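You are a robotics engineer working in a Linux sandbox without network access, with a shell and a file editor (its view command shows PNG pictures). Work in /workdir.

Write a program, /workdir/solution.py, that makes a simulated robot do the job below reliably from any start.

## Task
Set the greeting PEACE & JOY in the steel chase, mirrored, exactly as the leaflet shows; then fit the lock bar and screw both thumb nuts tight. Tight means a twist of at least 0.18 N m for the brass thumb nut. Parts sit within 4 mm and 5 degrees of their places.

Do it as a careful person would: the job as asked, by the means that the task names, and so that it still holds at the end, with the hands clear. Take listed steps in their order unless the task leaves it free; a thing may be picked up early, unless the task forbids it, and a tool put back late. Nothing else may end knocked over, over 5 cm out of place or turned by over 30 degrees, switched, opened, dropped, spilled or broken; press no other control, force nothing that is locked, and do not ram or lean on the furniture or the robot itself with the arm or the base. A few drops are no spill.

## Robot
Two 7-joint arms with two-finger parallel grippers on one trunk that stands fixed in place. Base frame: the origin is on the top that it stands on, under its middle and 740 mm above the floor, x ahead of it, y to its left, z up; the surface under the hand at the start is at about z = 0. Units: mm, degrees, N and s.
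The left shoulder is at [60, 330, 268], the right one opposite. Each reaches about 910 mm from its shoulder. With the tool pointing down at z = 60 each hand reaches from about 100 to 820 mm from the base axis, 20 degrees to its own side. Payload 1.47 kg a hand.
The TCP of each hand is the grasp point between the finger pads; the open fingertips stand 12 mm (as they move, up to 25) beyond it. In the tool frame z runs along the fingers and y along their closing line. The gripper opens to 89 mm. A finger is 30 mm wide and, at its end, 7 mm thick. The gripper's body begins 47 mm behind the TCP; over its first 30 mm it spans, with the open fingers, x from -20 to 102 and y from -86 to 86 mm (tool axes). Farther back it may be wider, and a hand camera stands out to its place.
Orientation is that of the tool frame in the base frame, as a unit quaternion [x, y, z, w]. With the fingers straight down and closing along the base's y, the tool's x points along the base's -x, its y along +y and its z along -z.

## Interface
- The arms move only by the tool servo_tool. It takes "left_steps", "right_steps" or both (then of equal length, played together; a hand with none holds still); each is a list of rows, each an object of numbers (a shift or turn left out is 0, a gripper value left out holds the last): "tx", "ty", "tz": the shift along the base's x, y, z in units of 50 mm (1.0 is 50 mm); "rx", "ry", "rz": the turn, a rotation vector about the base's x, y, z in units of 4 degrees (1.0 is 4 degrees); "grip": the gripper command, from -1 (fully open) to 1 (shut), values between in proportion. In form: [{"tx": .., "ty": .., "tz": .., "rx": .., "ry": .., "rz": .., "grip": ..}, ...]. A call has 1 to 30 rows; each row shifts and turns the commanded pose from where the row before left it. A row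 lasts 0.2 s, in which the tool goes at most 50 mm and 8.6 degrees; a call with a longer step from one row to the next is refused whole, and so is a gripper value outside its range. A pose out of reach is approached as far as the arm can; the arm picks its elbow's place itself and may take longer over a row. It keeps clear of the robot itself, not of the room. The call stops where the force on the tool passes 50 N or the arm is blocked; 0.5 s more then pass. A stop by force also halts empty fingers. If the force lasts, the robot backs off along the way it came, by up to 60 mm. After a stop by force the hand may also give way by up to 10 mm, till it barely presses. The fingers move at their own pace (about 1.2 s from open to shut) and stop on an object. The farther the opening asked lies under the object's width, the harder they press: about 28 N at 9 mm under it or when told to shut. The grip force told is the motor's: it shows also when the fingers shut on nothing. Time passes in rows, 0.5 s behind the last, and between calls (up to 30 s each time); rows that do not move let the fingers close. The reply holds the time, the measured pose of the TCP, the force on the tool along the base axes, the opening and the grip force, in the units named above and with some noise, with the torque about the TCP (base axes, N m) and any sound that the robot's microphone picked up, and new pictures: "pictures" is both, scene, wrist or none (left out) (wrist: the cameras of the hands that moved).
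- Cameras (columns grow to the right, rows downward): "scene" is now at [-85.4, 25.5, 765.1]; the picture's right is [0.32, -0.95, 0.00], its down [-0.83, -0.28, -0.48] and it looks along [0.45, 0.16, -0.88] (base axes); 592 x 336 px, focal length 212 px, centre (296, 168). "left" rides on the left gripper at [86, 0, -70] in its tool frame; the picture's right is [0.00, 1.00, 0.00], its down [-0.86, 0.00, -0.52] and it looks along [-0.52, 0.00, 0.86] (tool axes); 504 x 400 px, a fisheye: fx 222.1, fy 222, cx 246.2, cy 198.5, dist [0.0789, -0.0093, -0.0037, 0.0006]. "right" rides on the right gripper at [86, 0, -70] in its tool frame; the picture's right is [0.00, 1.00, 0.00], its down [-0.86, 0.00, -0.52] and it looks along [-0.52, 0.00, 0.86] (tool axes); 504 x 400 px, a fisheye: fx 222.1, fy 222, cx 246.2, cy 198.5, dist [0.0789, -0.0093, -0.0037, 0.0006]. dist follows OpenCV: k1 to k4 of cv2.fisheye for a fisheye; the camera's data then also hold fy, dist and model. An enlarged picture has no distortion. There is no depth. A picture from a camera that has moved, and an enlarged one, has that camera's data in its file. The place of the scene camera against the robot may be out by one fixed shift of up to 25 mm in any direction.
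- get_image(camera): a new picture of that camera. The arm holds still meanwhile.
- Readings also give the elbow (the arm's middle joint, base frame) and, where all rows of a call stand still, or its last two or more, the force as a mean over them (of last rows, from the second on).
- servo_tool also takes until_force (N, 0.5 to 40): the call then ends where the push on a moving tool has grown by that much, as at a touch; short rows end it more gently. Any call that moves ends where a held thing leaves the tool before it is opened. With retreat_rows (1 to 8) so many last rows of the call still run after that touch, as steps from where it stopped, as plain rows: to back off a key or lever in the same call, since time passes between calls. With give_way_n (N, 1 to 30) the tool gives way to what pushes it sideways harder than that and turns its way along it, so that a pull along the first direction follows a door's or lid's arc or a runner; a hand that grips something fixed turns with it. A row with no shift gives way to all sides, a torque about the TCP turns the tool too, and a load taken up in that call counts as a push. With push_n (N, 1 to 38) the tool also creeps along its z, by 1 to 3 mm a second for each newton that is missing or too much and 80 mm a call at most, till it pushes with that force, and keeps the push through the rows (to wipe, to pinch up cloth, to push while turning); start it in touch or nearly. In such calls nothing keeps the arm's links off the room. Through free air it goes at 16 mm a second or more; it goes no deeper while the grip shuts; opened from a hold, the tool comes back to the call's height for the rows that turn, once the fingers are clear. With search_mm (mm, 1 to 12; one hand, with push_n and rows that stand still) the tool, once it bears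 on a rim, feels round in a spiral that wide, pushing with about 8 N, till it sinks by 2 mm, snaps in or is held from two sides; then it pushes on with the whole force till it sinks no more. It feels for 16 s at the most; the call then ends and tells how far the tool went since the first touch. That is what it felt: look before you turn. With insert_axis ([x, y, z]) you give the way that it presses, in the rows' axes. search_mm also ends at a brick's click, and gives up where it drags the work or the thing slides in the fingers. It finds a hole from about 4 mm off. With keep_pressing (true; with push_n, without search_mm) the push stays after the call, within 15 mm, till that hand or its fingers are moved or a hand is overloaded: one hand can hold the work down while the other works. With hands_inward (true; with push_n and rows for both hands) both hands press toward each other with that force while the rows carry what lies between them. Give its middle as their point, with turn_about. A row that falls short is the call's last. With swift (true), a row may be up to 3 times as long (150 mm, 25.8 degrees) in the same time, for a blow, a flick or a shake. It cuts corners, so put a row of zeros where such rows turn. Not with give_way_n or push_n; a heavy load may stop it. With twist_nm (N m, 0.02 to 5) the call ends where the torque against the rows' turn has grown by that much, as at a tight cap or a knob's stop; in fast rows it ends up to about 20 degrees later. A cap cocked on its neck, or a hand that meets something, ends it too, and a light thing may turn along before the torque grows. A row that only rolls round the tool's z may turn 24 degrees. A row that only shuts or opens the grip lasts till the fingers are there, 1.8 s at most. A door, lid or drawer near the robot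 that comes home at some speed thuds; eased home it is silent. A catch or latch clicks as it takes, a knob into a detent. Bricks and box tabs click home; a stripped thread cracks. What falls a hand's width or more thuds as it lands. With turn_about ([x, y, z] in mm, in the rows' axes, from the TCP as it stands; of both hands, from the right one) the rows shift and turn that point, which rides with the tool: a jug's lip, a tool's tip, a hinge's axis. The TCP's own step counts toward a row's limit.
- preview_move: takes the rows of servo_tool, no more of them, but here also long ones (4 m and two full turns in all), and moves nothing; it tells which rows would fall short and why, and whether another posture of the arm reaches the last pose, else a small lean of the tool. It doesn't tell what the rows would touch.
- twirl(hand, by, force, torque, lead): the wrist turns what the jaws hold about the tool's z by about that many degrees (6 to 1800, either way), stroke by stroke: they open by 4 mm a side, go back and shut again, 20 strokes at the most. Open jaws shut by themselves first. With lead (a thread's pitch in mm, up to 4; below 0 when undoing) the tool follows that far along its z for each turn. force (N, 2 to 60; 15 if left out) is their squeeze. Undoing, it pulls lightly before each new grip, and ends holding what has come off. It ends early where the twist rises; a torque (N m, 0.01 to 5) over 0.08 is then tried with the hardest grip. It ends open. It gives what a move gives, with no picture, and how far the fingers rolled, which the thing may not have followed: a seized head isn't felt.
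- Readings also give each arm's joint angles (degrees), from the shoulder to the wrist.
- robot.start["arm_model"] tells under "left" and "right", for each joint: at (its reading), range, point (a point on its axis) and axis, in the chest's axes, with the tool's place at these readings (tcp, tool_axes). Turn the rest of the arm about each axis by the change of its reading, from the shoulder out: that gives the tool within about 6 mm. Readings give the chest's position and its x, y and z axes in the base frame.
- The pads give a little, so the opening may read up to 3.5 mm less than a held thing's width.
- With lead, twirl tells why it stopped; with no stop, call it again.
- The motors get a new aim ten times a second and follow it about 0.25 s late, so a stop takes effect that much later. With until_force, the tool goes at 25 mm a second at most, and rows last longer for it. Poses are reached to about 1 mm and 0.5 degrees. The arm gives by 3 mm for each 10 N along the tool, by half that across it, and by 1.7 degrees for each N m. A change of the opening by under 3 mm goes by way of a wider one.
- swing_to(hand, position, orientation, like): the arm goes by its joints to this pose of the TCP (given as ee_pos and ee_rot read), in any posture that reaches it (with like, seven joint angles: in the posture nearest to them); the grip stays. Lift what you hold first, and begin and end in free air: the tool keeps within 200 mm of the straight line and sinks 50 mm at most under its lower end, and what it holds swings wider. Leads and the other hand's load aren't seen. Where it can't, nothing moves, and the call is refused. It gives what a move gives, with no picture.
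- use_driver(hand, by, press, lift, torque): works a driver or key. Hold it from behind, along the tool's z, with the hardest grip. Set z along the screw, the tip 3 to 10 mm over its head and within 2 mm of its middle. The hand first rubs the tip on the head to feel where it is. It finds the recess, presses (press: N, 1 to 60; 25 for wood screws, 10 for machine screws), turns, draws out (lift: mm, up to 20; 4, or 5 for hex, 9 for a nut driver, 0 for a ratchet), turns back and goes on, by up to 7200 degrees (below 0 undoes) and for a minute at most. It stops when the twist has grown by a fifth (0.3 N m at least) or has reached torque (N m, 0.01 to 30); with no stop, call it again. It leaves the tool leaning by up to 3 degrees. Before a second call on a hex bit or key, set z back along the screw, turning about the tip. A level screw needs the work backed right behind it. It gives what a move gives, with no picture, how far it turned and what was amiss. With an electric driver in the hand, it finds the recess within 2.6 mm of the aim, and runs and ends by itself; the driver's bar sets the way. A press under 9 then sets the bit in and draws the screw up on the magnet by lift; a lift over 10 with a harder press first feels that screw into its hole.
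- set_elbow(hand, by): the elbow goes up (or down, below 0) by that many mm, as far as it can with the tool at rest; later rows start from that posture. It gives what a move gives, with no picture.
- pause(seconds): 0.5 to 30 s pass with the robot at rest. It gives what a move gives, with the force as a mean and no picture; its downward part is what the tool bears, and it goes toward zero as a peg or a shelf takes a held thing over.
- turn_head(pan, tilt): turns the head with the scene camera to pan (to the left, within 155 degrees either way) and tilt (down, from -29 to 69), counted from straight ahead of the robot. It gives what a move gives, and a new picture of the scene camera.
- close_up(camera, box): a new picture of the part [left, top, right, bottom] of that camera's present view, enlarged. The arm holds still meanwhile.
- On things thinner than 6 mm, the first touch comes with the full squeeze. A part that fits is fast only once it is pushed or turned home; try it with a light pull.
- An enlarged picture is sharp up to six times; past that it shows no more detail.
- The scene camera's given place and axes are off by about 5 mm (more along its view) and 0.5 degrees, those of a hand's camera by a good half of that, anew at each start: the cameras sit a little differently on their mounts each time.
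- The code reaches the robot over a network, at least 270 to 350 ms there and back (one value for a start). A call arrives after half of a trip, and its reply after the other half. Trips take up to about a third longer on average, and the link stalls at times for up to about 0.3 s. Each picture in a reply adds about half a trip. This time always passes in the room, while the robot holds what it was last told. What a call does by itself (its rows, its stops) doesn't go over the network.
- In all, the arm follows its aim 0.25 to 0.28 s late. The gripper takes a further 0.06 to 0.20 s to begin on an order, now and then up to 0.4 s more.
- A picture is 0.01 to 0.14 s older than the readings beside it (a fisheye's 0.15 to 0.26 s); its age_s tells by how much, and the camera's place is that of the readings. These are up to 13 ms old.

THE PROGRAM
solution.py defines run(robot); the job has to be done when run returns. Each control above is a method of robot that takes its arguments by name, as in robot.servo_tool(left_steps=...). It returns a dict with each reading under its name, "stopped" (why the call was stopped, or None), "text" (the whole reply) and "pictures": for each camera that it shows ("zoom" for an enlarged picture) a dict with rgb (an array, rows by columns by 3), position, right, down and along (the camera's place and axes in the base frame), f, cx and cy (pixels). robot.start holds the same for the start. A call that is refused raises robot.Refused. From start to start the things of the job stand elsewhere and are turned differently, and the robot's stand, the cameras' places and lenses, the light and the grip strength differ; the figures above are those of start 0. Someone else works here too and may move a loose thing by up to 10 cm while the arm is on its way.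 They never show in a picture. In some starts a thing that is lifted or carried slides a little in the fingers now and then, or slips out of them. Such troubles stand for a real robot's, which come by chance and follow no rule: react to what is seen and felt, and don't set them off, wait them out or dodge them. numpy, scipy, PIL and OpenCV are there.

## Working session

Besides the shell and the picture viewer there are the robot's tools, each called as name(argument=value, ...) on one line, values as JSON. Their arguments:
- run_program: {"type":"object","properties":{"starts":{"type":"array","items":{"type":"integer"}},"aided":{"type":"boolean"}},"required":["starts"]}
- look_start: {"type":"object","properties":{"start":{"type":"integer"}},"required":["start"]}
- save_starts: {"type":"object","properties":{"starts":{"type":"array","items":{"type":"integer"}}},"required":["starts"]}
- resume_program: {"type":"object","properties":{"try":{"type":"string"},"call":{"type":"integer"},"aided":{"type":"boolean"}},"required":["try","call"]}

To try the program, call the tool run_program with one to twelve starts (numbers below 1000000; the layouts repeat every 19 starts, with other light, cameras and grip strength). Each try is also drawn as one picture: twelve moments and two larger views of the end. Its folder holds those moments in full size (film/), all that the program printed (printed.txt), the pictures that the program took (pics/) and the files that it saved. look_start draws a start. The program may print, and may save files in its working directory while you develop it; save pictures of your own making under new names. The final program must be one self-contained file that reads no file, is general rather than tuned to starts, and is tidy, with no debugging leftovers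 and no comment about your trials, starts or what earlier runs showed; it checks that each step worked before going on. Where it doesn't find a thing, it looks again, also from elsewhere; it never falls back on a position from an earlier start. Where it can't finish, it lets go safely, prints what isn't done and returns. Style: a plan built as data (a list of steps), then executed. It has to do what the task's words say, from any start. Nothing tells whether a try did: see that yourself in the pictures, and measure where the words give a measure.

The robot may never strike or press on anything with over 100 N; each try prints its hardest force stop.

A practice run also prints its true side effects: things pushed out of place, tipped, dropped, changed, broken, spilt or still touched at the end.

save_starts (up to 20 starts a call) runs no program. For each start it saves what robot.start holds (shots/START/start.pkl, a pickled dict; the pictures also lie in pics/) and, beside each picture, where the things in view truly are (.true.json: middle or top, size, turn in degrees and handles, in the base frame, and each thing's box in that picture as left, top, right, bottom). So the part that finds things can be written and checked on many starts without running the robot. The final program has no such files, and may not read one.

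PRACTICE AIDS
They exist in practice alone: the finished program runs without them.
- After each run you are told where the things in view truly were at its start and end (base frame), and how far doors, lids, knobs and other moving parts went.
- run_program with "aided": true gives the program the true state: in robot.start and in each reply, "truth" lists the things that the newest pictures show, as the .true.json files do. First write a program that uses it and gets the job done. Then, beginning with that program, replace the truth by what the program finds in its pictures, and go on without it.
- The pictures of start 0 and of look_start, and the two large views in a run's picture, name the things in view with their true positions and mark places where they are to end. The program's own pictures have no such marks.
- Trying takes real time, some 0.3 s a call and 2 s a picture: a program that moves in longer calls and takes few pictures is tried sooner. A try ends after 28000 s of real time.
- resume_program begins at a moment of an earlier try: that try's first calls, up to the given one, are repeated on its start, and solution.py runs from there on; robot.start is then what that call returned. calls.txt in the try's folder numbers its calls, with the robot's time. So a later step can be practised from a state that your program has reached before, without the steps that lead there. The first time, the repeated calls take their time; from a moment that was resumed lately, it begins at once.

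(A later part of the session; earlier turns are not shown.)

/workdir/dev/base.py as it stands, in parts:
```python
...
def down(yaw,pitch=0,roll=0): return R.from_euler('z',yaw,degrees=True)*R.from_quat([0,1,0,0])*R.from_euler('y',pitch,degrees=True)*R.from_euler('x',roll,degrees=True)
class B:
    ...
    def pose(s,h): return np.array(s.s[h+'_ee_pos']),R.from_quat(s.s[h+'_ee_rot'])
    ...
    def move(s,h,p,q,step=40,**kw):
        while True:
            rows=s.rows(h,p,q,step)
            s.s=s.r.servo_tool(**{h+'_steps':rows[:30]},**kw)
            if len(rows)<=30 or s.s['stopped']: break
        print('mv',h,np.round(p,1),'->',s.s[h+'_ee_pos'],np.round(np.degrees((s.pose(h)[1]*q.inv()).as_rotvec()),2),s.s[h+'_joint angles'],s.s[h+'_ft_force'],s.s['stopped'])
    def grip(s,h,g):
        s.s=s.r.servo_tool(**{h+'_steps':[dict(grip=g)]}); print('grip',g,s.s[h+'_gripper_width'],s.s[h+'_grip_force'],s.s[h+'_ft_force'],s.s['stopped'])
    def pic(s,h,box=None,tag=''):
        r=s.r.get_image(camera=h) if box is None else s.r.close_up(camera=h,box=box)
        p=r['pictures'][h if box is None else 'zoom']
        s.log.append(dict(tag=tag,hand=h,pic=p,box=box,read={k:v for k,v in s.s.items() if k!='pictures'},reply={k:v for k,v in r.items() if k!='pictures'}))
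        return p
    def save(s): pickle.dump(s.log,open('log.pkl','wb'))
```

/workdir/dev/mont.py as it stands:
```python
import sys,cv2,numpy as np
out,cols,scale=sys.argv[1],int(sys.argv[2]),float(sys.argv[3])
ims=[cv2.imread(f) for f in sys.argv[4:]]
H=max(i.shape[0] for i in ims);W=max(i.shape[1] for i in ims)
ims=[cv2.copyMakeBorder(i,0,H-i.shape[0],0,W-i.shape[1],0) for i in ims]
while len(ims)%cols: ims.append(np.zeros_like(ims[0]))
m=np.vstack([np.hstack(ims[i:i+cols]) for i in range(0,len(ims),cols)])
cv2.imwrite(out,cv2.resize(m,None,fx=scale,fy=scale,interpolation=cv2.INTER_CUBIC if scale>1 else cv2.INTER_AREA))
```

```bash
cd /workdir && cut -c1-700 runs/003_start0/printed.txt | head -n -1
```

```text
mv right [ 380 -200  300] -> [379.2, -200.7, 300.7] [ 0.  0. -0.] [25.8, -26.3, -3.1, 130.1, -1.4, 76.2, -66.6] [0.4, -0.6, -0.3] None
mv left [330 330 150] -> [329.8, 328.8, 150.7] [-0.16 -0.   -0.08] [-13.5, -36.8, 14.0, 161.6, 10.3, 54.7, 81.7] [-0.2, -0.9, 0.5] None
PV left [280, 330, 25] 0.9 {'stopped': None, 'text': 'every row is in reach', 'every row is in reach': ''}
PV left [240, 330, 25] 0.5 {'stopped': None, 'text': 'every row is in reach', 'every row is in reach': ''}
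PV left [220, 330, 25] 0.6 {'stopped': None, 'text': 'left hand would fall short: row 2 (row 2: joint 2, 4 at its end (1 is at the shoulder); short by 43.0 mm and 0.0 degrees; no clear posture reaches the last pose from here; it does with the tool turned by [0.0, 15.0, 0.0] degrees about the base axes)', 'left hand would fall short': 'row 2 (row 2: joint 2, 4 at its end (1 is at the shoulder); short by 43.0 mm and 0.0 degrees; no clear posture reaches the last pose from here; it does with the tool turned by [0.0, 15.0, 0.0] degrees about the base axes)'}
PV left [200, 330, 25] 0.5 {'stopped': None, 'text': "left hand would fall short: row 1, 2 (row 1: the arm would meet the robot's body; short by 11.0 mm and 0.0 degrees; no clear posture reaches the last pose from here; it does with the tool turned by [0.0, 30.0, 0.0] degrees about the base axes)", 'left hand would fall short': "row 1, 2 (row 1: the arm would meet the robot's body; short by 11.0 mm and 0.0 degrees; no clear posture reaches the last pose from here; it does with the tool turned by [0.0, 30.0, 0.0] degrees about the base axes)"}
PV left [180, 330, 25] 0.6 {'stopped': None, 'text': "left hand would fall short: row 1, 2 (row 1: the arm would meet the robot's body; short by 32.0 mm and 0.0 degrees; no clear posture reaches the last pose from here)", 'left hand would fall short': "row 1, 2 (row 1: the arm would meet the robot's body; short by 32.0 mm and 0.0 degrees; no clear posture reaches the last pose from here)"}
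PV left [160, 330, 25] 0.7 {'stopped': None, 'text': "left hand would fall short: row 1, 2 (row 1: the arm would meet the robot's body; short by 52.0 mm and 0.0 degrees; no clear posture reaches the last pose from here)", 'left hand would fall short': "row 1, 2 (row 1: the arm would meet the robot's body; short by 52.0 mm and 0.0 degrees; no clear posture reaches the last pose from here)"}
PV left [145, 384, 25] 0.7 {'stopped': None, 'text': "left hand would fall short: row 1, 2 (row 1: the arm would meet the robot's body; short by 61.0 mm and 0.0 degrees; no clear posture reaches the last pose from here)", 'left hand would fall short': "row 1, 2 (row 1: the arm would meet the robot's body; short by 61.0 mm and 0.0 degrees; no clear posture reaches the last pose from here)"}
PV left [76, 220, 25] 0.7 {'stopped': None, 'text': "left hand would fall short: row 1, 2 (row 1: the arm would meet the robot's body; short by 77.0 mm and 0.0 degrees; no clear posture reaches the last pose from here)", 'left hand would fall short': "row 1, 2 (row 1: the arm would meet the robot's body; short by 77.0 mm and 0.0 degrees; no clear posture reaches the last pose from here)"}
PV left [105, 455, 25] 0.6 {'stopped': None, 'text': 'left hand would fall short: row 2 (row 2: joint 2, 4 at its end (1 is at the shoulder); short by 84.0 mm and 0.0 degrees; another posture of the arm reaches the last pose)', 'left hand would fall short': 'row 2 (row 2: joint 2, 4 at its end (1 is at the shoulder); short by 84.0 mm and 0.0 degrees; another posture of the arm reaches the last pose)'}
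PV left [82, 197, 25] 0.7 {'stopped': None, 'text': "left hand would fall short: row 1, 2 (row 1: the arm would meet the robot's body; short by 68.0 mm and 0.0 degrees; no clear posture reaches the last pose from here; it does with the tool turned by [21.0, 21.0, 0.0] degrees about the base axes)", 'left hand would fall short': "row 1, 2 (row 1: the arm would meet the robot's body; short by 68.0 mm and 0.0 degrees; no clear posture reaches the last pose from here; it does with the tool turned by [21.0, 21.0, 0.0] degrees about the base axes)"}
PV left [145, -51, 25] 0.4 {'stopped': None, 'text': 'every row is in reach', 'every row is in reach': ''}
PV left [98, 80, 25] 0.8 {'stopped': None, 'text': 'every row is in reach', 'every row is in reach': ''}
mv left [280 600 300] -> [281.7, 593.5, 292.2] [ 1.05  0.41 -0.32] [-31.3, -27.8, -14.6, 131.8, -8.0, 74.9, 47.4] [2.0, -25.4, -10.4] None
mv right [330 150 150] -> [328.5, 150.3, 151.0] [ 0.24 -0.08 -0.4 ] [43.5, 20.4, 19.4, 104.9, -8.0, 55.8, -23.4] [0.1, 0.1, -0.2] None
PV right [145, 384, 25] 0.8 {'stopped': None, 'text': 'right hand would fall short: row 1, 2 (row 1: the arm would meet the other arm; short by 99.0 mm and 0.0 degrees; no clear posture reaches the last pose from here)', 'right hand would fall short': 'row 1, 2 (row 1: the arm would meet the other arm; short by 99.0 mm and 0.0 degrees; no clear posture reaches the last pose from here)'}
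PV right [76, 220, 25] 1.1 {'stopped': None, 'text': 'right hand would fall short: row 1, 2 (row 1: the arm would meet the other arm; short by 109.0 mm and 0.0 degrees; no clear posture reaches the last pose from here)', 'right hand would fall short': 'row 1, 2 (row 1: the arm would meet the other arm; short by 109.0 mm and 0.0 degrees; no clear posture reaches the last pose from here)'}
PV right [105, 455, 25] 0.8 {'stopped': None, 'text': 'right hand would fall short: row 1, 2 (row 1: the arm would meet the other arm; short by 170.0 mm and 0.0 degrees; no clear posture reaches the last pose from here)', 'right hand would fall short': 'row 1, 2 (row 1: the arm would meet the other arm; short by 170.0 mm and 0.0 degrees; no clear posture reaches the last pose from here)'}
PV right [82, 197, 25] 1.0 {'stopped': None, 'text': 'right hand would fall short: row 1, 2 (row 1: the arm would meet the other arm; short by 83.0 mm and 0.0 degrees; no clear posture reaches the last pose from here; it does with the tool turned by [21.0, 21.0, 0.0] degrees about the base axes)', 'right hand would fall short': 'row 1, 2 (row 1: the arm would meet the other arm; short by 83.0 mm and 0.0 degrees; no clear posture reaches the last pose from here; it does with the tool turned by [21.0, 21.0, 0.0] degrees about the base axes)'}
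PV right [145, -51, 25] 0.4 {'stopped': None, 'text': 'every row is in reach', 'every row is in reach': ''}
PV right [98, 80, 25] 0.4 {'stopped': None, 'text': 'every row is in reach', 'every row is in reach': ''}
PV right [200, 370, 25] 1.4 {'stopped': None, 'text': 'right hand would fall short: row 1, 2 (row 1: the arm would meet the other arm; short by 11.0 mm and 0.0 degrees; no clear posture reaches the last pose from here; it does with the tool turned by [21.0, 21.0, 0.0] degrees about the base axes)', 'right hand would fall short': 'row 1, 2 (row 1: the arm would meet the other arm; short by 11.0 mm and 0.0 degrees; no clear posture reaches the last pose from here; it does with the tool turned by [21.0, 21.0, 0.0] degrees about the base axes)'}
PV right [330, 400, 25] 0.8 {'stopped': None, 'text': 'right hand would fall short: row 1, 2 (row 1: the arm is stretched; short by 71.0 mm and 0.0 degrees; no clear posture reaches the last pose from here; it does with the tool turned by [30.0, 0.0, 0.0] degrees about the base axes)', 'right hand would fall short': 'row 1, 2 (row 1: the arm is stretched; short by 71.0 mm and 0.0 degrees; no clear posture reaches the last pose from here; it does with the tool turned by [30.0, 0.0, 0.0] degrees about the base axes)'}
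PV right [340, 420, 25] 0.8 {'stopped': None, 'text': 'right hand would fall short: row 1, 2 (row 1: the arm is stretched; short by 94.0 mm and 0.0 degrees; no clear posture reaches the last pose from here)', 'right hand would fall short': 'row 1, 2 (row 1: the arm is stretched; short by 94.0 mm and 0.0 degrees; no clear posture reaches the last pose from here)'}
PV right [300, 460, 25] 0.8 {'stopped': None, 'text': 'right hand would fall short: row 1, 2 (row 1: the arm is stretched; short by 122.0 mm and 0.0 degrees; no clear posture reaches the last pose from here)', 'right hand would fall short': 'row 1, 2 (row 1: the arm is stretched; short by 122.0 mm and 0.0 degrees; no clear posture reaches the last pose from here)'}
PV right [300, 500, 25] 0.7 {'stopped': None, 'text': 'right hand would fall short: row 1, 2 (row 1: the arm is stretched; short by 163.0 mm and 0.0 degrees; no clear posture reaches the last pose from here)', 'right hand would fall short': 'row 1, 2 (row 1: the arm is stretched; short by 163.0 mm and 0.0 degrees; no clear posture reaches the last pose from here)'}
```

```bash
cd /workdir
cat > dev/cam.py <<'E'
import numpy as np,cv2,json,pickle
def load(f):
    d=json.load(open(f.replace('.png','.json'))); d['rgb']=cv2.imread(f)[:,:,::-1].copy(); return d
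def proj(c,P):
    Rm=np.array([c['right'],c['down'],c['along']]); q=(np.asarray(P)-np.array(c['position']))@Rm.T
    if c.get('model')=='fisheye':
        r=np.hypot(q[...,0],q[...,1])+1e-9; th=np.arctan2(r,q[...,2]); k=c['dist']
        td=th*(1+k[0]*th**2+k[1]*th**4+k[2]*th**6+k[3]*th**8)
        return np.stack([c['cx']+c['f']*td*q[...,0]/r,c['cy']+c['fy']*td*q[...,1]/r],-1)
    z=np.maximum(q[...,2],1e-3)
    return np.stack([c['cx']+c['f']*q[...,0]/z,c['cy']+c.get('fy',c['f'])*q[...,1]/z],-1)
def ortho(c,x0,x1,y0,y1,res,z):
    X,Y=np.meshgrid(np.arange(x1,x0,-res),np.arange(y1,y0,-res),indexing='ij')
    uv=proj(c,np.stack([X,Y,np.full_like(X,z,dtype=float)],-1)).astype(np.float32)
    return cv2.remap(c['rgb'],uv[...,0],uv[...,1],cv2.INTER_LINEAR)
def truth(s):
    th={}
    for c in ['scene','left','right']:
        for t in json.load(open(f'/workdir/shots/{s%19}/pics/000_{c}.true.json'))['things']:
            th[(t['name'],tuple(t['centre']))]=t
    return list(th.values())
E
cat > dev/walls.py <<'E'
from cam import *
ims=[]
for s in range(20):
    d=pickle.load(open(f'/workdir/shots/{s}/start.pkl','rb'))
    c=d['pictures']['left']
    print(s,c['f'],c['fy'],c['cx'],c['cy'],c['dist'],d['pictures']['right']['f'],d['pictures']['scene']['f'])
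    o=ortho(c,-50,800,-100,1000,2.8,0)[:,:,::-1].copy()
    for y in (600,700,800,900): cv2.line(o,(int((1000-y)/2.8),140),(int((1000-y)/2.8),160),(0,0,255))
    for x in (500,600): cv2.line(o,(300,int((800-x)/2.8)),(320,int((800-x)/2.8)),(0,0,255))
    o=np.clip(o*(120/np.median(o[100:200,100:300])),0,255).astype(np.uint8)
    cv2.putText(o,str(s),(10,30),0,1,(0,255,0)); ims.append(o)
cv2.imwrite('/workdir/dev/a.png',np.vstack([np.hstack(ims[i*5:i*5+5]) for i in range(4)]))
E
cd dev; python3 walls.py
```

```text
0 222.1 222.0 246.2 198.5 [ 0.0789 -0.0093 -0.0037  0.0006] 222.1 211.7
1 222.1 222.0 246.2 198.5 [ 0.0789 -0.0093 -0.0037  0.0006] 222.1 220.5
2 222.1 222.0 246.2 198.5 [ 0.0789 -0.0093 -0.0037  0.0006] 222.1 204.6
3 222.1 222.0 246.2 198.5 [ 0.0789 -0.0093 -0.0037  0.0006] 222.1 201.3
4 222.1 222.0 246.2 198.5 [ 0.0789 -0.0093 -0.0037  0.0006] 222.1 266.7
5 222.1 222.0 246.2 198.5 [ 0.0789 -0.0093 -0.0037  0.0006] 222.1 251.9
6 222.1 222.0 246.2 198.5 [ 0.0789 -0.0093 -0.0037  0.0006] 222.1 214.1
7 222.1 222.0 246.2 198.5 [ 0.0789 -0.0093 -0.0037  0.0006] 222.1 244.3
8 222.1 222.0 246.2 198.5 [ 0.0789 -0.0093 -0.0037  0.0006] 222.1 253.6
9 222.1 222.0 246.2 198.5 [ 0.0789 -0.0093 -0.0037  0.0006] 222.1 208.7
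10 222.1 222.0 246.2 198.5 [ 0.0789 -0.0093 -0.0037  0.0006] 222.1 272.4
11 222.1 222.0 246.2 198.5 [ 0.0789 -0.0093 -0.0037  0.0006] 222.1 231.7
12 222.1 222.0 246.2 198.5 [ 0.0789 -0.0093 -0.0037  0.0006] 222.1 257.0
13 222.1 222.0 246.2 198.5 [ 0.0789 -0.0093 -0.0037  0.0006] 222.1 259.0
14 222.1 222.0 246.2 198.5 [ 0.0789 -0.0093 -0.0037  0.0006] 222.1 255.9
15 222.1 222.0 246.2 198.5 [ 0.0789 -0.0093 -0.0037  0.0006] 222.1 201.9
16 222.1 222.0 246.2 198.5 [ 0.0789 -0.0093 -0.0037  0.0006] 222.1 265.6
17 222.1 222.0 246.2 198.5 [ 0.0789 -0.0093 -0.0037  0.0006] 222.1 244.8
18 222.1 222.0 246.2 198.5 [ 0.0789 -0.0093 -0.0037  0.0006] 222.1 239.2
19 222.1 222.0 246.2 198.5 [ 0.0789 -0.0093 -0.0037  0.0006] 222.1 200.7
```

View /workdir/dev/a.png

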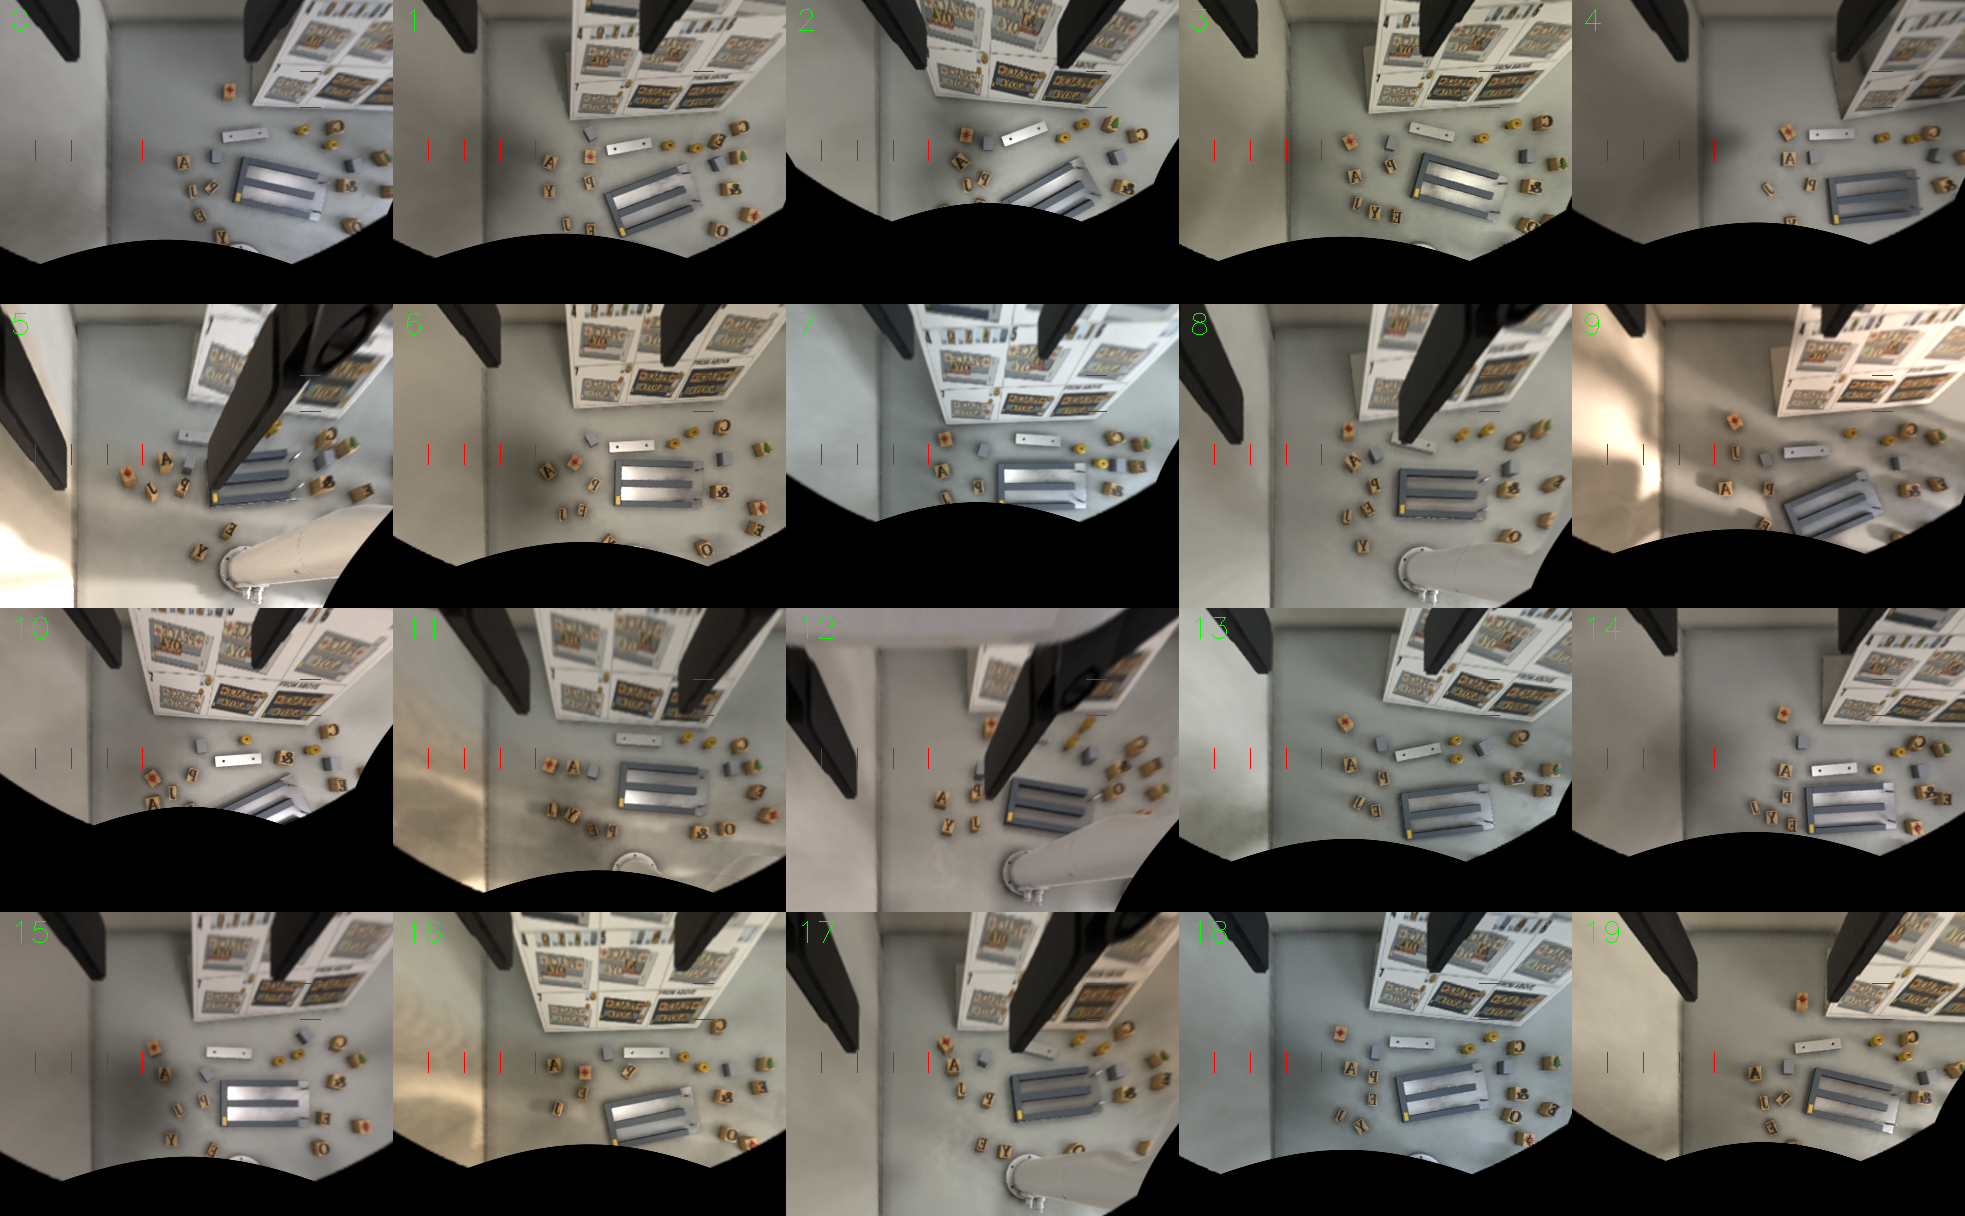

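```bash
cd /workdir
cat >> dev/base.py <<'E'
def proj(c,P):
    Rm=np.array([c['right'],c['down'],c['along']]); q=(np.asarray(P)-np.array(c['position']))@Rm.T
    if c.get('model')=='fisheye':
        r=np.hypot(q[...,0],q[...,1])+1e-9; th=np.arctan2(r,q[...,2]); k=c['dist']
        td=th*(1+k[0]*th**2+k[1]*th**4+k[2]*th**6+k[3]*th**8)
        return np.stack([c['cx']+c['f']*td*q[...,0]/r,c['cy']+c['fy']*td*q[...,1]/r],-1)
    z=np.maximum(q[...,2],1e-3)
    return np.stack([c['cx']+c['f']*q[...,0]/z,c['cy']+c.get('fy',c['f'])*q[...,1]/z],-1)
def camnow(b,h):
    c=dict(b.r.start['pictures'][h]); p,q=b.pose(h)
    c['position']=p+q.apply([86,0,-70]); c['right'],c['down'],c['along']=q.apply([[0,1,0],[-.856,0,-.517],[-.517,0,.856]])
    return c
def zoom(b,h,P,rad,tag=''):
    c=camnow(b,h); P=np.array(P,float)
    uv=proj(c,P); r=222*rad/np.linalg.norm(P-c['position'])
    return b.pic(h,[max(0,uv[0]-r),max(0,uv[1]-r),min(504,uv[0]+r),min(400,uv[1]+r)],tag)
def view(b,h,P,dist,q,off=0):
    d=np.array([-np.sin(np.radians(off)),0,np.cos(np.radians(off))])
    b.move(h,np.array(P)-q.apply(np.array([86,0,-70])+d*dist),q)
    b.s=b.r.pause(seconds=0.5)
E
cat dev/base.py > solution.py; cat >> solution.py <<'E'
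def run(robot):
    b=B(robot)
    T=robot.start['truth']
    print(T if not isinstance(T,list) else T[0])
    b.move('left',[350,536,348],down(0))
    C=np.array([274,219,10.]); a=np.radians(-103); u=np.array([np.cos(a),np.sin(a),0]); v=np.array([-u[1],u[0],0])
    b.move('right',[350,100,250],down(-90))
    for q,d,off in [(down(-90),260,5),(down(0),260,10),(down(-180),260,10),(down(-45,-20),260,20),(down(-135,20),240,20),(down(0,0,-30),260,15),(down(-90,-40),260,5),(down(-180,0,30),260,15)]:
        view(b,'right',C,d,q,off); b.pic('right',tag='chase'); zoom(b,'right',C,125,'chase')
    for P,q,d,off,rad in [(C+100*u,down(-90),180,0,65),(C+100*u,down(0,0,-35),160,15,65),(C+100*u,down(-180,15),170,30,65),(C-70*u,down(-90),200,10,70)]:
        view(b,'right',P,d,q,off); zoom(b,'right',P,rad,'chase')
    for P,n in [([282,40,23],'&'),([339,19,20],'spacer'),([358,-60,23],'tree'),([266,-80,23],'E'),([443,72,23],'C')]:
        view(b,'right',P,200,down(-30),0); zoom(b,'right',P,28,n)
    N=np.array([437,160,10])
    for q,d,off in [(down(0),170,0),(down(0,20),170,35),(down(0,0,-45),170,15)]:
        view(b,'right',N,d,q,off); zoom(b,'right',N,28,'nut')
    for P,n in [([172,24,23],'O'),([145,-51,23],'star')]:
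        view(b,'right',P,200,down(0),0); zoom(b,'right',P,28,n)
    b.move('right',[350,0,200],down(0))
    for g in (-1,-.5,0,.2,.5,1):
        b.grip('right',g); b.s=robot.pause(seconds=.5); b.pic('right',[110,180,385,380],'finger')
    b.move('right',[350,-200,300],down(0))
    for P,n in [([345,487,23],'A'),([267,462,23],'J'),([279,410,23],'P'),([423,318,12],'bar')]:
        view(b,'left',P,200,down(0),0); zoom(b,'left',P,28 if n!='bar' else 70,n)
    view(b,'left',[423,318,12],170,down(0,15),30); zoom(b,'left',[423,318,12],70,'bar')
    P=[145,384,23]; view(b,'left',P,200,down(10),-10); zoom(b,'left',P,28,'Y')
    b.save()
E
```

```text
(no output)
```

run_program(starts=[0], aided=true)

```text
start 0: the program ran to its end; ended at 149 s after 114 calls; force stops 0; side effects: none; picture: runs/004_start0/film.png
truly, at the start (base frame, mm): steel type chase middle [274.0, 219.0, 16.0], turned -103.0 degrees; red star type middle [145.0, -51.0, 12.0], turned -89.0 degrees; letter e type middle [201.0, 441.0, 12.0], turned -65.0 degrees; letter c type middle [443.0, 72.0, 12.0], turned -87.0 degrees; letter a type middle [345.0, 487.0, 12.0], turned -87.0 degrees; letter e type middle [266.0, -80.0, 12.0], turned -91.0 degrees; letter p type middle [279.0, 410.0, 12.0], turned -136.0 degrees; red star type middle [539.0, 364.0, 12.0], turned -92.0 degrees; grey spacer middle [364.0, 398.0, 10.0], turned -91.0 degrees; green tree type middle [358.0, -60.0, 12.0], turned -52.0 degrees; letter y type middle [145.0, 384.0, 12.0], turned -84.0 degrees; letter o type middle [172.0, 24.0, 12.0], turned -65.0 degrees; letter j type middle [267.0, 462.0, 12.0], turned -82.0 degrees; ampersand type middle [282.0, 40.0, 12.0], turned -96.0 degrees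; grey spacer middle [339.0, 19.0, 10.0], turned -76.0 degrees; alloy lock bar middle [423.0, 318.0, 6.0], turned 7.0 degrees
truly, at the end (base frame, mm): steel type chase middle [274.0, 219.0, 16.0], turned -103.0 degrees; red star type middle [145.0, -51.0, 12.0], turned -89.0 degrees; letter e type middle [201.0, 441.0, 12.0], turned -65.0 degrees; letter c type middle [443.0, 72.0, 12.0], turned -87.0 degrees; letter a type middle [345.0, 487.0, 12.0], turned -87.0 degrees; letter e type middle [266.0, -80.0, 12.0], turned -91.0 degrees; letter p type middle [279.0, 410.0, 12.0], turned -136.0 degrees; red star type middle [539.0, 364.0, 12.0], turned -92.0 degrees; grey spacer middle [364.0, 398.0, 10.0], turned -91.0 degrees; green tree type middle [358.0, -60.0, 12.0], turned -52.0 degrees; letter y type middle [145.0, 384.0, 12.0], turned -84.0 degrees; letter o type middle [172.0, 24.0, 12.0], turned -65.0 degrees; letter j type middle [267.0, 462.0, 12.0], turned -82.0 degrees; ampersand type middle [243.0, -14.0, 12.0], turned -100.0 degrees; grey spacer middle [339.0, 19.0, 10.0], turned -76.0 degrees; alloy lock bar middle [423.0, 318.0, 6.0], turned 7.0 degrees
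-69.4] [-0.6, 0.3, -0.5] None
mv right [ 340.5 -123.   153. ] -> [339.6, -122.2, 154.3] [-0.06 -0.22 -0.49] [-54.8, 80.5, 112.0, 141.3, -67.0, 95.8, -60.0] [0.5, -0.2, 0.5] None
mv right [517.5  29.  153. ] -> [516.2, 29.8, 153.7] [-0.08  0.14  0.09] [-15.5, 74.3, 95.0, 90.2, -74.0, 94.9, -74.0] [0.0, 0.9, 0.8] None
mv right [523. 160. 110.] -> [522.7, 158.4, 110.0] [-0.23  0.11  0.23] [12.0, 78.4, 86.9, 61.3, -78.2, 93.1, -106.9] [0.0, 0.0, -0.2] None
mv right [449.9 160.   79. ] -> [450.9, 160.9, 79.2] [ 0.21  0.04 -0.15] [13.4, 85.4, 91.2, 57.6, -67.4, 99.5, -106.5] [-0.1, 0.2, -0.1] None
mv right [479.   93.4  76.6] -> [466.5, 132.7, 85.2] [-25.96   9.81   4.44] [-12.2, 88.6, 92.4, 91.8, -74.3, 75.8, -102.0] [0.1, 0.9, 0.2] stopped in row 5 (right hand): the arm was blocked (forearm on something outside); the commanded pose is now the measured one
mv right [258.  24. 153.] -> [257.8, 22.5, 152.8] [ 0.   -0.23 -0.11] [-24.3, 71.3, 105.6, 131.4, -66.0, 88.8, -70.5] [0.5, -0.2, 0.5] None
mv right [231. -51. 153.] -> [231.0, -50.1, 154.6] [ 0.23 -0.23 -0.11] [-38.7, 76.3, 113.5, 145.5, -63.2, 91.2, -69.9] [-0.2, -1.1, -0.7] None
mv right [350   0 200] -> [351.8, 0.7, 199.2] [-0.11  0.11 -0.11] [-28.8, 70.9, 108.4, 119.8, -64.1, 95.6, -84.5] [0.1, 0.7, -0.4] None
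grip -1 88.9 0.0 [0.8, 0.2, 0.4] None
grip -0.5 67.2 0.1 [0.0, 0.5, -0.1] None
grip 0 44.8 0.1 [-0.5, -0.4, 0.0] None
grip 0.2 36.0 0.0 [1.1, 0.1, -0.6] None
grip 0.5 21.8 0.0 [-0.2, -0.4, 0.7] None
grip 1 0.0 22.7 [0.0, -0.4, 0.0] None
mv right [ 350 -200  300] -> [349.2, -202.3, 297.8] [ 0.34  0.34 -0.34] [-59.6, 80.4, 133.8, 128.2, -51.7, 115.4, -98.1] [-0.2, 0.2, -0.5] None
mv left [431. 487. 153.] -> [431.3, 485.7, 151.0] [-0.11  0.23  0.  ] [-43.1, -7.0, 20.1, 137.7, 3.2, 49.1, 154.8] [0.2, -0.2, -0.2] None
mv left [353. 462. 153.] -> [354.2, 463.2, 154.6] [ 0.   -0.11  0.  ] [-41.2, -24.3, 16.7, 152.5, 8.7, 51.1, 148.6] [-0.1, 0.2, -0.8] None
mv left [365. 410. 153.] -> [362.2, 411.1, 152.5] [0.23 0.   0.  ] [-36.8, -27.1, 21.9, 154.2, 12.3, 51.8, 155.3] [0.1, -1.1, 0.5] None
mv left [509. 318. 142.] -> [510.8, 317.2, 142.1] [0.   0.11 0.11] [-105.1, -11.0, 105.1, 128.3, 13.9, 49.8, 171.2] [1.2, 0.2, 0.6] None
mv left [444.  318.   86.3] -> [443.2, 316.2, 87.5] [-0.03 -0.07 -0.23] [-107.4, -24.2, 106.7, 130.3, 25.9, 61.2, 161.2] [0.4, -0.6, 0.4] None
mv left [263.9 405.  150. ] -> [263.6, 406.8, 148.1] [-0.08 -0.35  0.33] [-56.7, -61.1, 36.3, 168.3, 33.7, 70.6, 140.8] [-0.1, -0.7, 0.2] None
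```

```bash
cd /workdir && head -16 runs/004_start0/printed.txt | cut -c1-250; ls runs/004_start0; cd runs/004_start0; python3 ../../dev/mont.py /workdir/dev/a.png 8 0.5 pics/*zoom.png
```

```text
{'name': 'steel type chase', 'centre': [274.0, 219.0, 16.0], 'size': [246.0, 128.0, 32.0], 'yaw': -103.0, 'tilt': 0, 'foot_top_z': [0.0, 32.0]}
mv left [350 536 348] -> [350.0, 536.4, 348.1] [0. 0. 0.] [-47.7, -23.9, 9.6, 120.1, 3.9, 83.5, 140.7] [0.2, 0.1, 0.2] None
mv right [350 100 250] -> [350.3, 98.8, 250.4] [-0.08  0.24  0.16] [51.2, 8.6, 5.0, 102.8, -0.7, 68.8, -33.7] [0.1, 0.6, -0.2] None
mv right [274.  155.7 199. ] -> [273.8, 156.2, 198.8] [-0.16 -0.32 -0.16] [57.6, 13.2, 9.6, 105.6, -2.9, 61.4, -21.5] [0.4, -0.3, 0.3] None
mv right [314.9 219.  196.1] -> [314.9, 219.0, 196.1] [-0.23  0.11  0.  ] [50.5, 29.3, 19.1, 84.1, -9.9, 68.5, -109.0] [-1.3, 0.7, 0.1] None
mv right [233.1 219.  196.1] -> [232.8, 218.6, 195.9] [-0.34 -0.   -0.  ] [76.6, 22.0, -4.9, 93.5, 1.9, 64.9, 71.3] [0.3, -1.0, -0.6] None
mv right [229.9 263.1 172.8] -> [232.0, 234.2, 187.6] [ 15.36  -6.19 -86.99] [72.0, 32.5, 2.7, 77.5, -3.8, 78.3, 29.0] [-0.6, 0.6, -0.2] None
mv right [233.8 178.8 154.8] -> [232.1, 234.1, 187.7] [-22.78  14.19   0.25] [72.0, 32.5, 2.7, 77.6, -3.8, 78.3, 29.1] [-0.3, -0.1, -0.6] None
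mv right [292.7 128.4 166.9] -> [232.1, 234.1, 187.7] [ -19.17   25.22 -132.73] [72.0, 32.5, 2.7, 77.6, -3.8, 78.3, 29.1] [0.1, -0.5, -0.2] None
mv right [274.  292.  195.5] -> [247.3, 253.5, 190.4] [ 19.34 -11.87 -26.13] [72.9, 64.0, 2.8, 22.5, -5.5, 113.1, 12.2] [0.1, -0.1, 0.5] None
mv right [255.3 128.4 166.9] -> [254.8, 127.7, 168.2] [ 0.13 -0.17  0.19] [67.1, -2.7, -0.5, 140.4, 39.8, 18.1, 30.8] [-0.6, 0.1, 0.7] None
mv right [251.5  35.6 120. ] -> [250.7, 36.1, 119.2] [ 0.16  0.   -0.32] [63.2, -1.5, -0.7, 138.2, 0.0, 43.1, -27.3] [-0.1, 0.7, 0.3] None
mv right [296.1  73.1  79.3] -> [297.1, 72.5, 79.6] [ 0.28 -0.29  0.15] [-20.1, 26.6, 70.3, 151.9, -2.7, -7.0, -135.2] [0.4, -0.5, 0.2] None
mv right [230.6 121.6  84.3] -> [229.8, 121.1, 84.1] [-0.21 -0.06 -0.14] [3.4, 51.7, 82.2, 123.0, -73.4, 72.3, 122.0] [-1.1, -0.2, 0.1] None
mv right [289.7 235.9 137. ] -> [288.6, 235.8, 135.3] [-0.57  0.41 -0.  ] [20.0, 68.5, 84.1, 82.7, -67.4, 87.7, 11.0] [0.0, -0.5, -0.3] None
mv right [356.5  -3.  153. ] -> [358.9, -4.2, 156.0] [0.5  0.1  0.09] [-30.4, 75.0, 104.2, 123.5, -69.6, 92.6, -54.6] [0.3, 0.4, -0.5] None
calls.txt
film
film.png
log.pkl
pics
printed.txt
solution.py
```

View /workdir/dev/a.png

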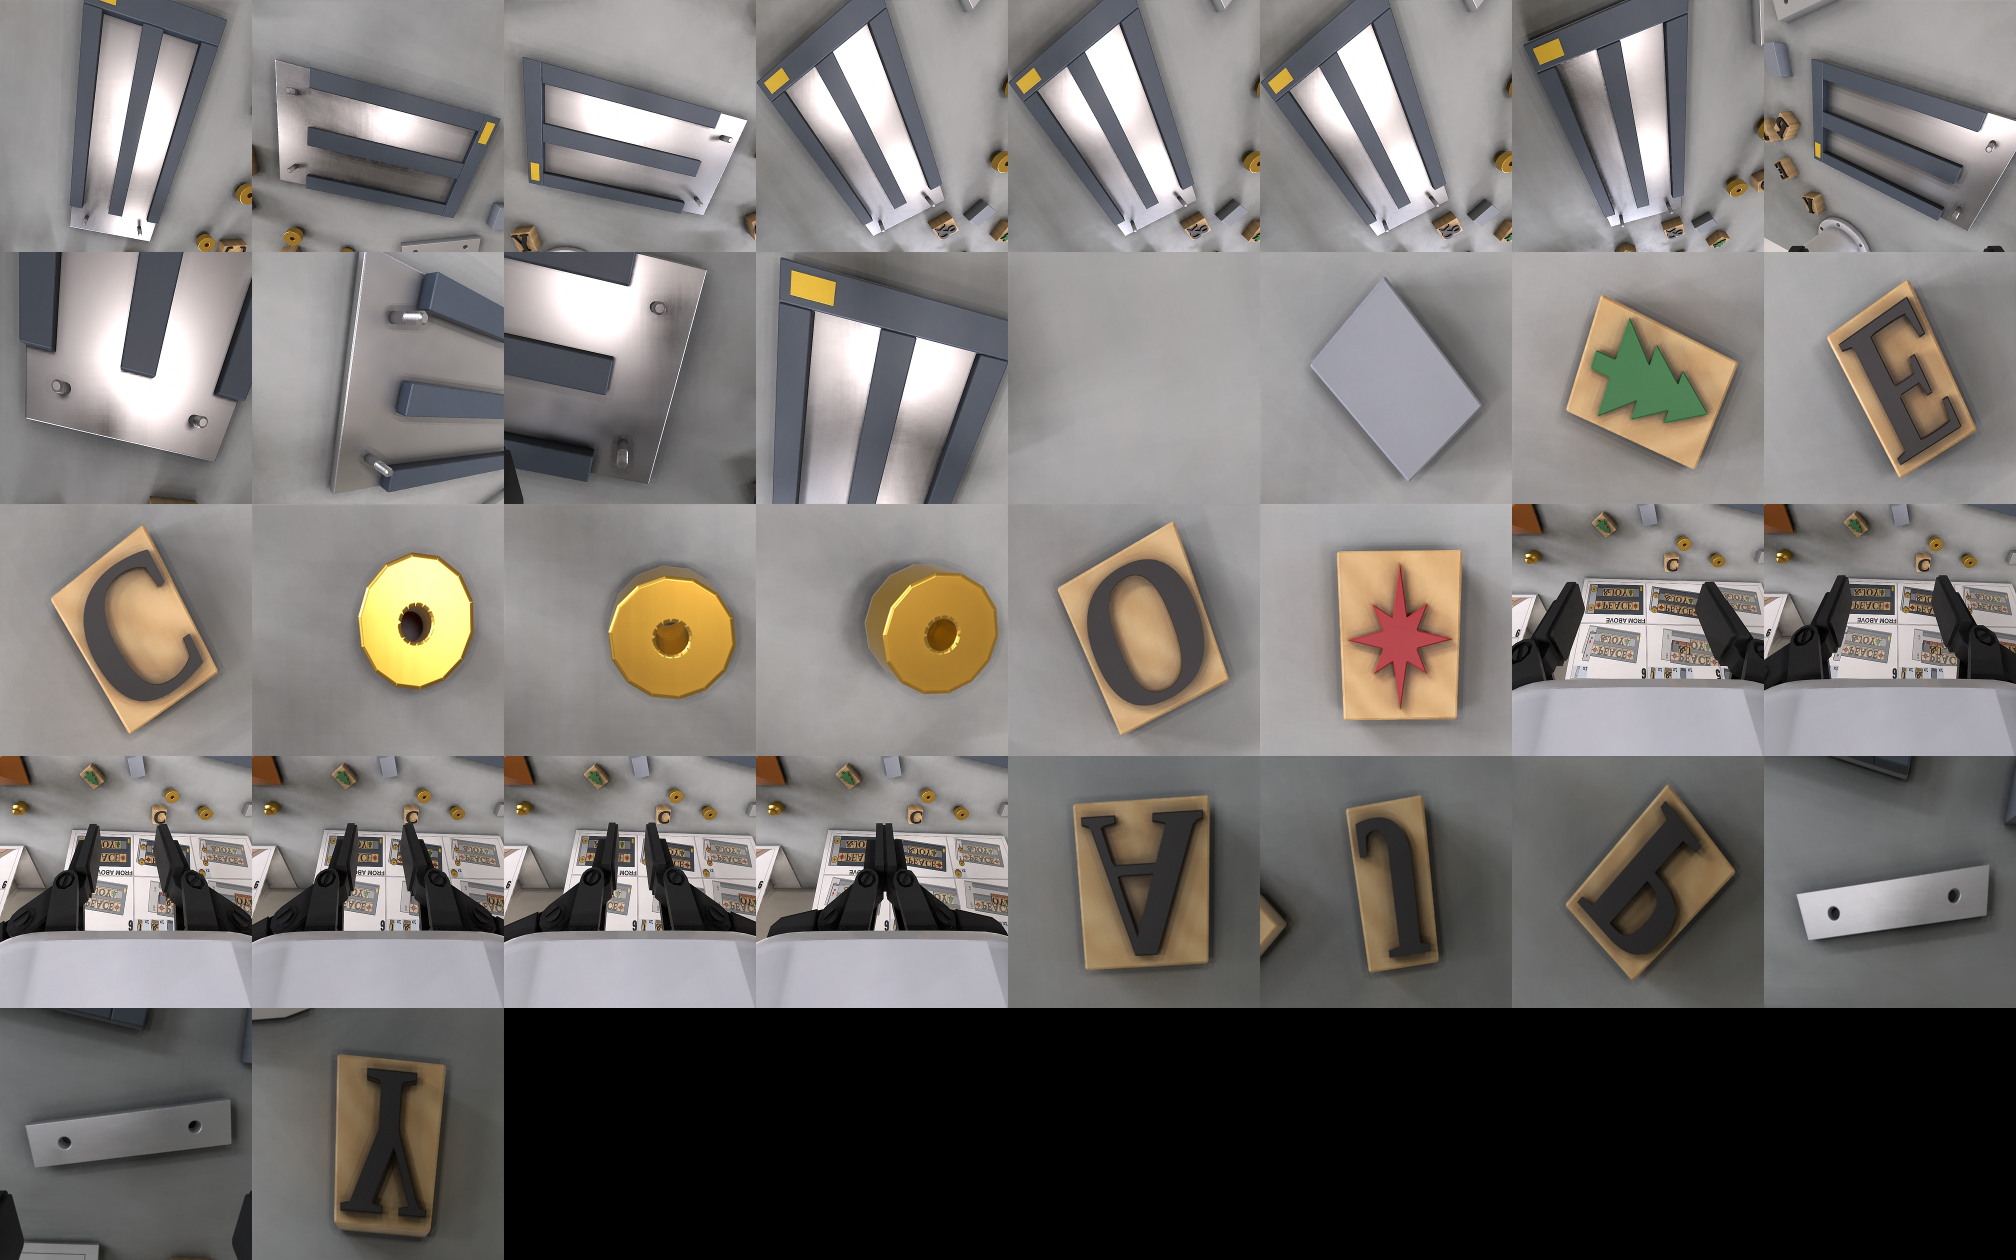

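View /workdir/runs/004_start0/film.png

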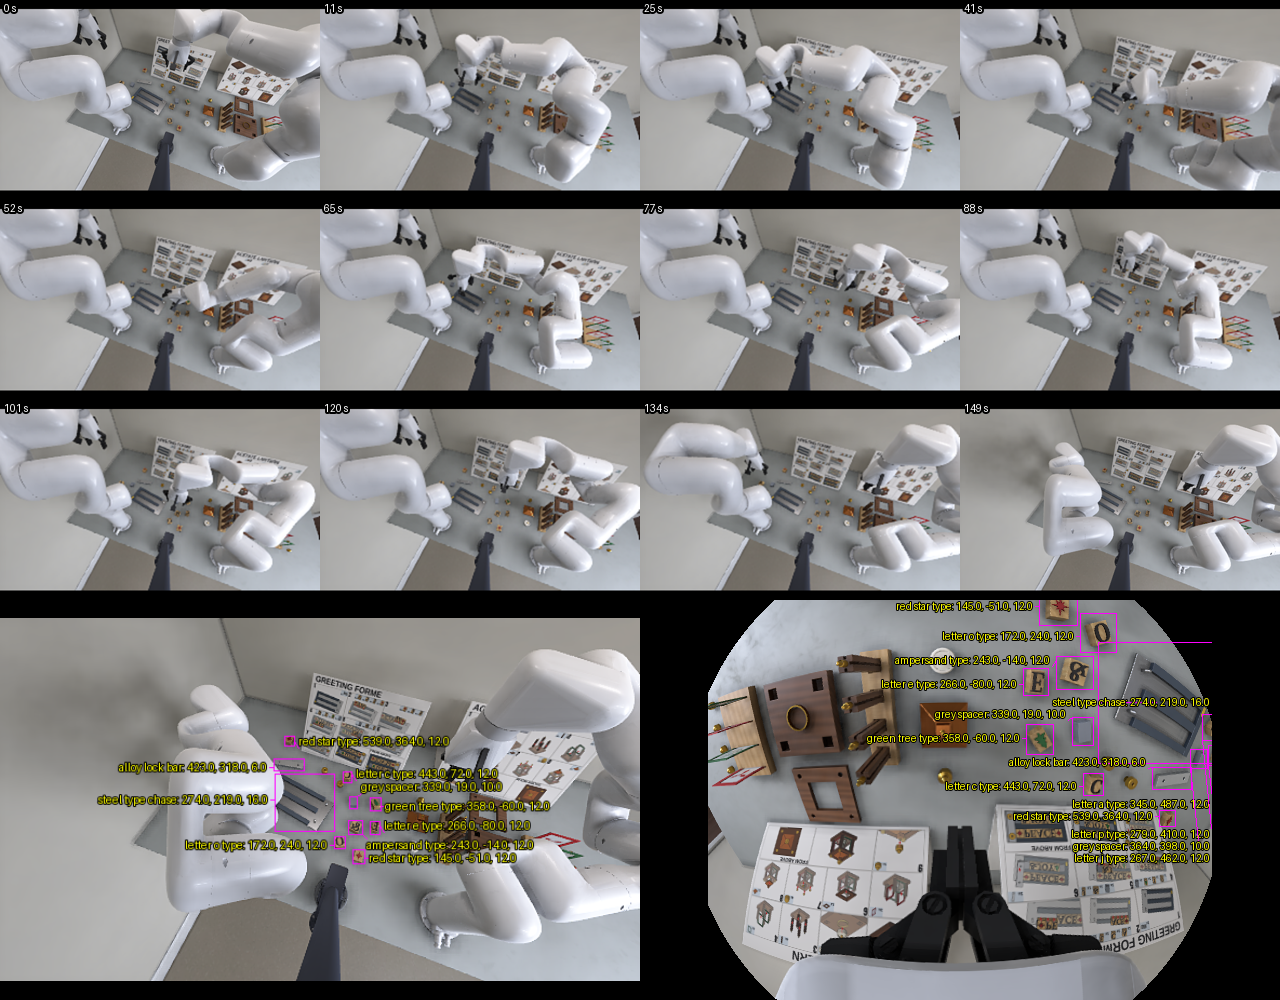

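```bash
cd /workdir
cat > dev/t1.py <<'E'
from cam import *
L=pickle.load(open('/workdir/runs/004_start0/log.pkl','rb'))
Z=[l['pic'] for l in L if l['tag']=='chase' and l['box'] is not None]
a=np.radians(-103); u=np.array([np.cos(a),np.sin(a),0]); v=np.array([-u[1],u[0],0])
def lo(c,z,k=3.5):
    V,U=np.meshgrid(np.arange(70,-70,-1/k),np.arange(-130,130,1/k),indexing='ij')
    P=np.array([274,219,z])+U[...,None]*u+V[...,None]*v
    uv=proj(c,P).astype(np.float32); o=cv2.remap(c['rgb'],uv[...,0],uv[...,1],1)[:,:,::-1].copy()
    for x in range(-120,130,10):
        for y in range(-60,70,10): cv2.circle(o,(int((x+130)*k),int((70-y)*k)),1,(0,0,255) if x%50 or y%50 else (0,255,0),-1)
    return o
cv2.imwrite('a.png',np.vstack([np.hstack([lo(Z[1],12),lo(Z[2],12)])]))
cv2.imwrite('b.png',np.hstack([Z[8]['rgb'],Z[9]['rgb'],Z[10]['rgb']])[:,:,::-1])
print(L[1]['reply'], L[0]['reply'].keys())
print(L[1]['read']['text'])
from scipy.spatial.transform import Rotation as R
for l in L[::6]:
    h=l['hand'];q=R.from_quat(l['read'][h+'_ee_rot']);c=l['pic']
    print(np.round(q.inv().apply(c['position']-np.array(l['read'][h+'_ee_pos'])),2),np.round(q.inv().apply([c['right'],c['along']]),4).ravel())
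E
cd dev; python3 t1.py | cut -c1-300
```

```text
{'stopped': None, 'text': '1.69 times; it has an f, cx and cy of its own', '1.69 times; it has an f, cx and cy of its own': '', 'truth': [{'name': 'steel type chase', 'centre': [274.0, 219.0, 16.0], 'size': [246.0, 128.0, 32.0], 'yaw': -103.0, 'tilt': 0, 'foot_top_z': [0.0, 32.0]}, {'name': 'red sta
time: 7.1
left_ee_pos: [350.1, 536.4, 348.1]
left_ee_rot: [0.0, 1.0, 0.0, 0.0]
left_ft_force: [0.3, -0.2, -0.5]
left_mean force: [-0.15, 0.19, 0.0]
left_torque: [-0.01, 0.01, -0.02]
left_gripper_width: 88.8
left_grip_force: 0.1
left_joint angles: [-47.7, -23.9, 9.6, 120.1, 3.9, 83.5, 140.7]
left_elbow: [16.7, 272.7, 556.4]
right_ee_pos: [273.3, 156.2, 198.5]
right_ee_rot: [0.708, 0.707, 0.002, 0.002]
right_ft_force: [0.6, 0.6, -0.3]
right_mean force: [0.17, -0.14, 0.1]
right_torque: [0.0, -0.02, 0.01]
right_gripper_width: 88.9
right_grip_force: 0.1
right_joint angles: [57.5, 13.1, 9.7, 105.8, -2.8, 61.2, -21.6]
right_elbow: [114.5, -227.0, 540.5]
chest position: [0.1, -0.1, 267.9]
chest axes: [[1.0, 0.0, 0.0], [0.0, 1.0, 0.0], [0.0, 0.0, 1.0]]
head pan, tilt: [18.9, 61.3]
[ 87.     1.47 -69.89] [-9.000e-04  1.000e+00  7.000e-04 -5.164e-01 -9.000e-04  8.563e-01]
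[ 87.55   0.54 -70.1 ] [ 8.000e-04  1.000e+00 -3.000e-04 -5.166e-01  6.000e-04  8.562e-01]
[ 87.29   0.79 -70.41] [-1.900e-03  1.000e+00  6.000e-04 -5.150e-01 -1.500e-03  8.572e-01]
[ 87.53  -0.84 -69.83] [-0.000e+00  1.000e+00  8.000e-04 -5.180e-01 -6.000e-04  8.554e-01]
[ 85.5    0.96 -70.45] [ 2.000e-04  1.000e+00 -1.900e-03 -5.156e-01  1.800e-03  8.568e-01]
[ 85.1    0.53 -70.  ] [ 0.000e+00  1.000e+00 -7.000e-04 -5.176e-01  5.000e-04  8.556e-01]
[ 86.1  -0.1 -69.7] [-1.000e-04  1.000e+00 -8.000e-04 -5.168e-01  6.000e-04  8.561e-01]
```

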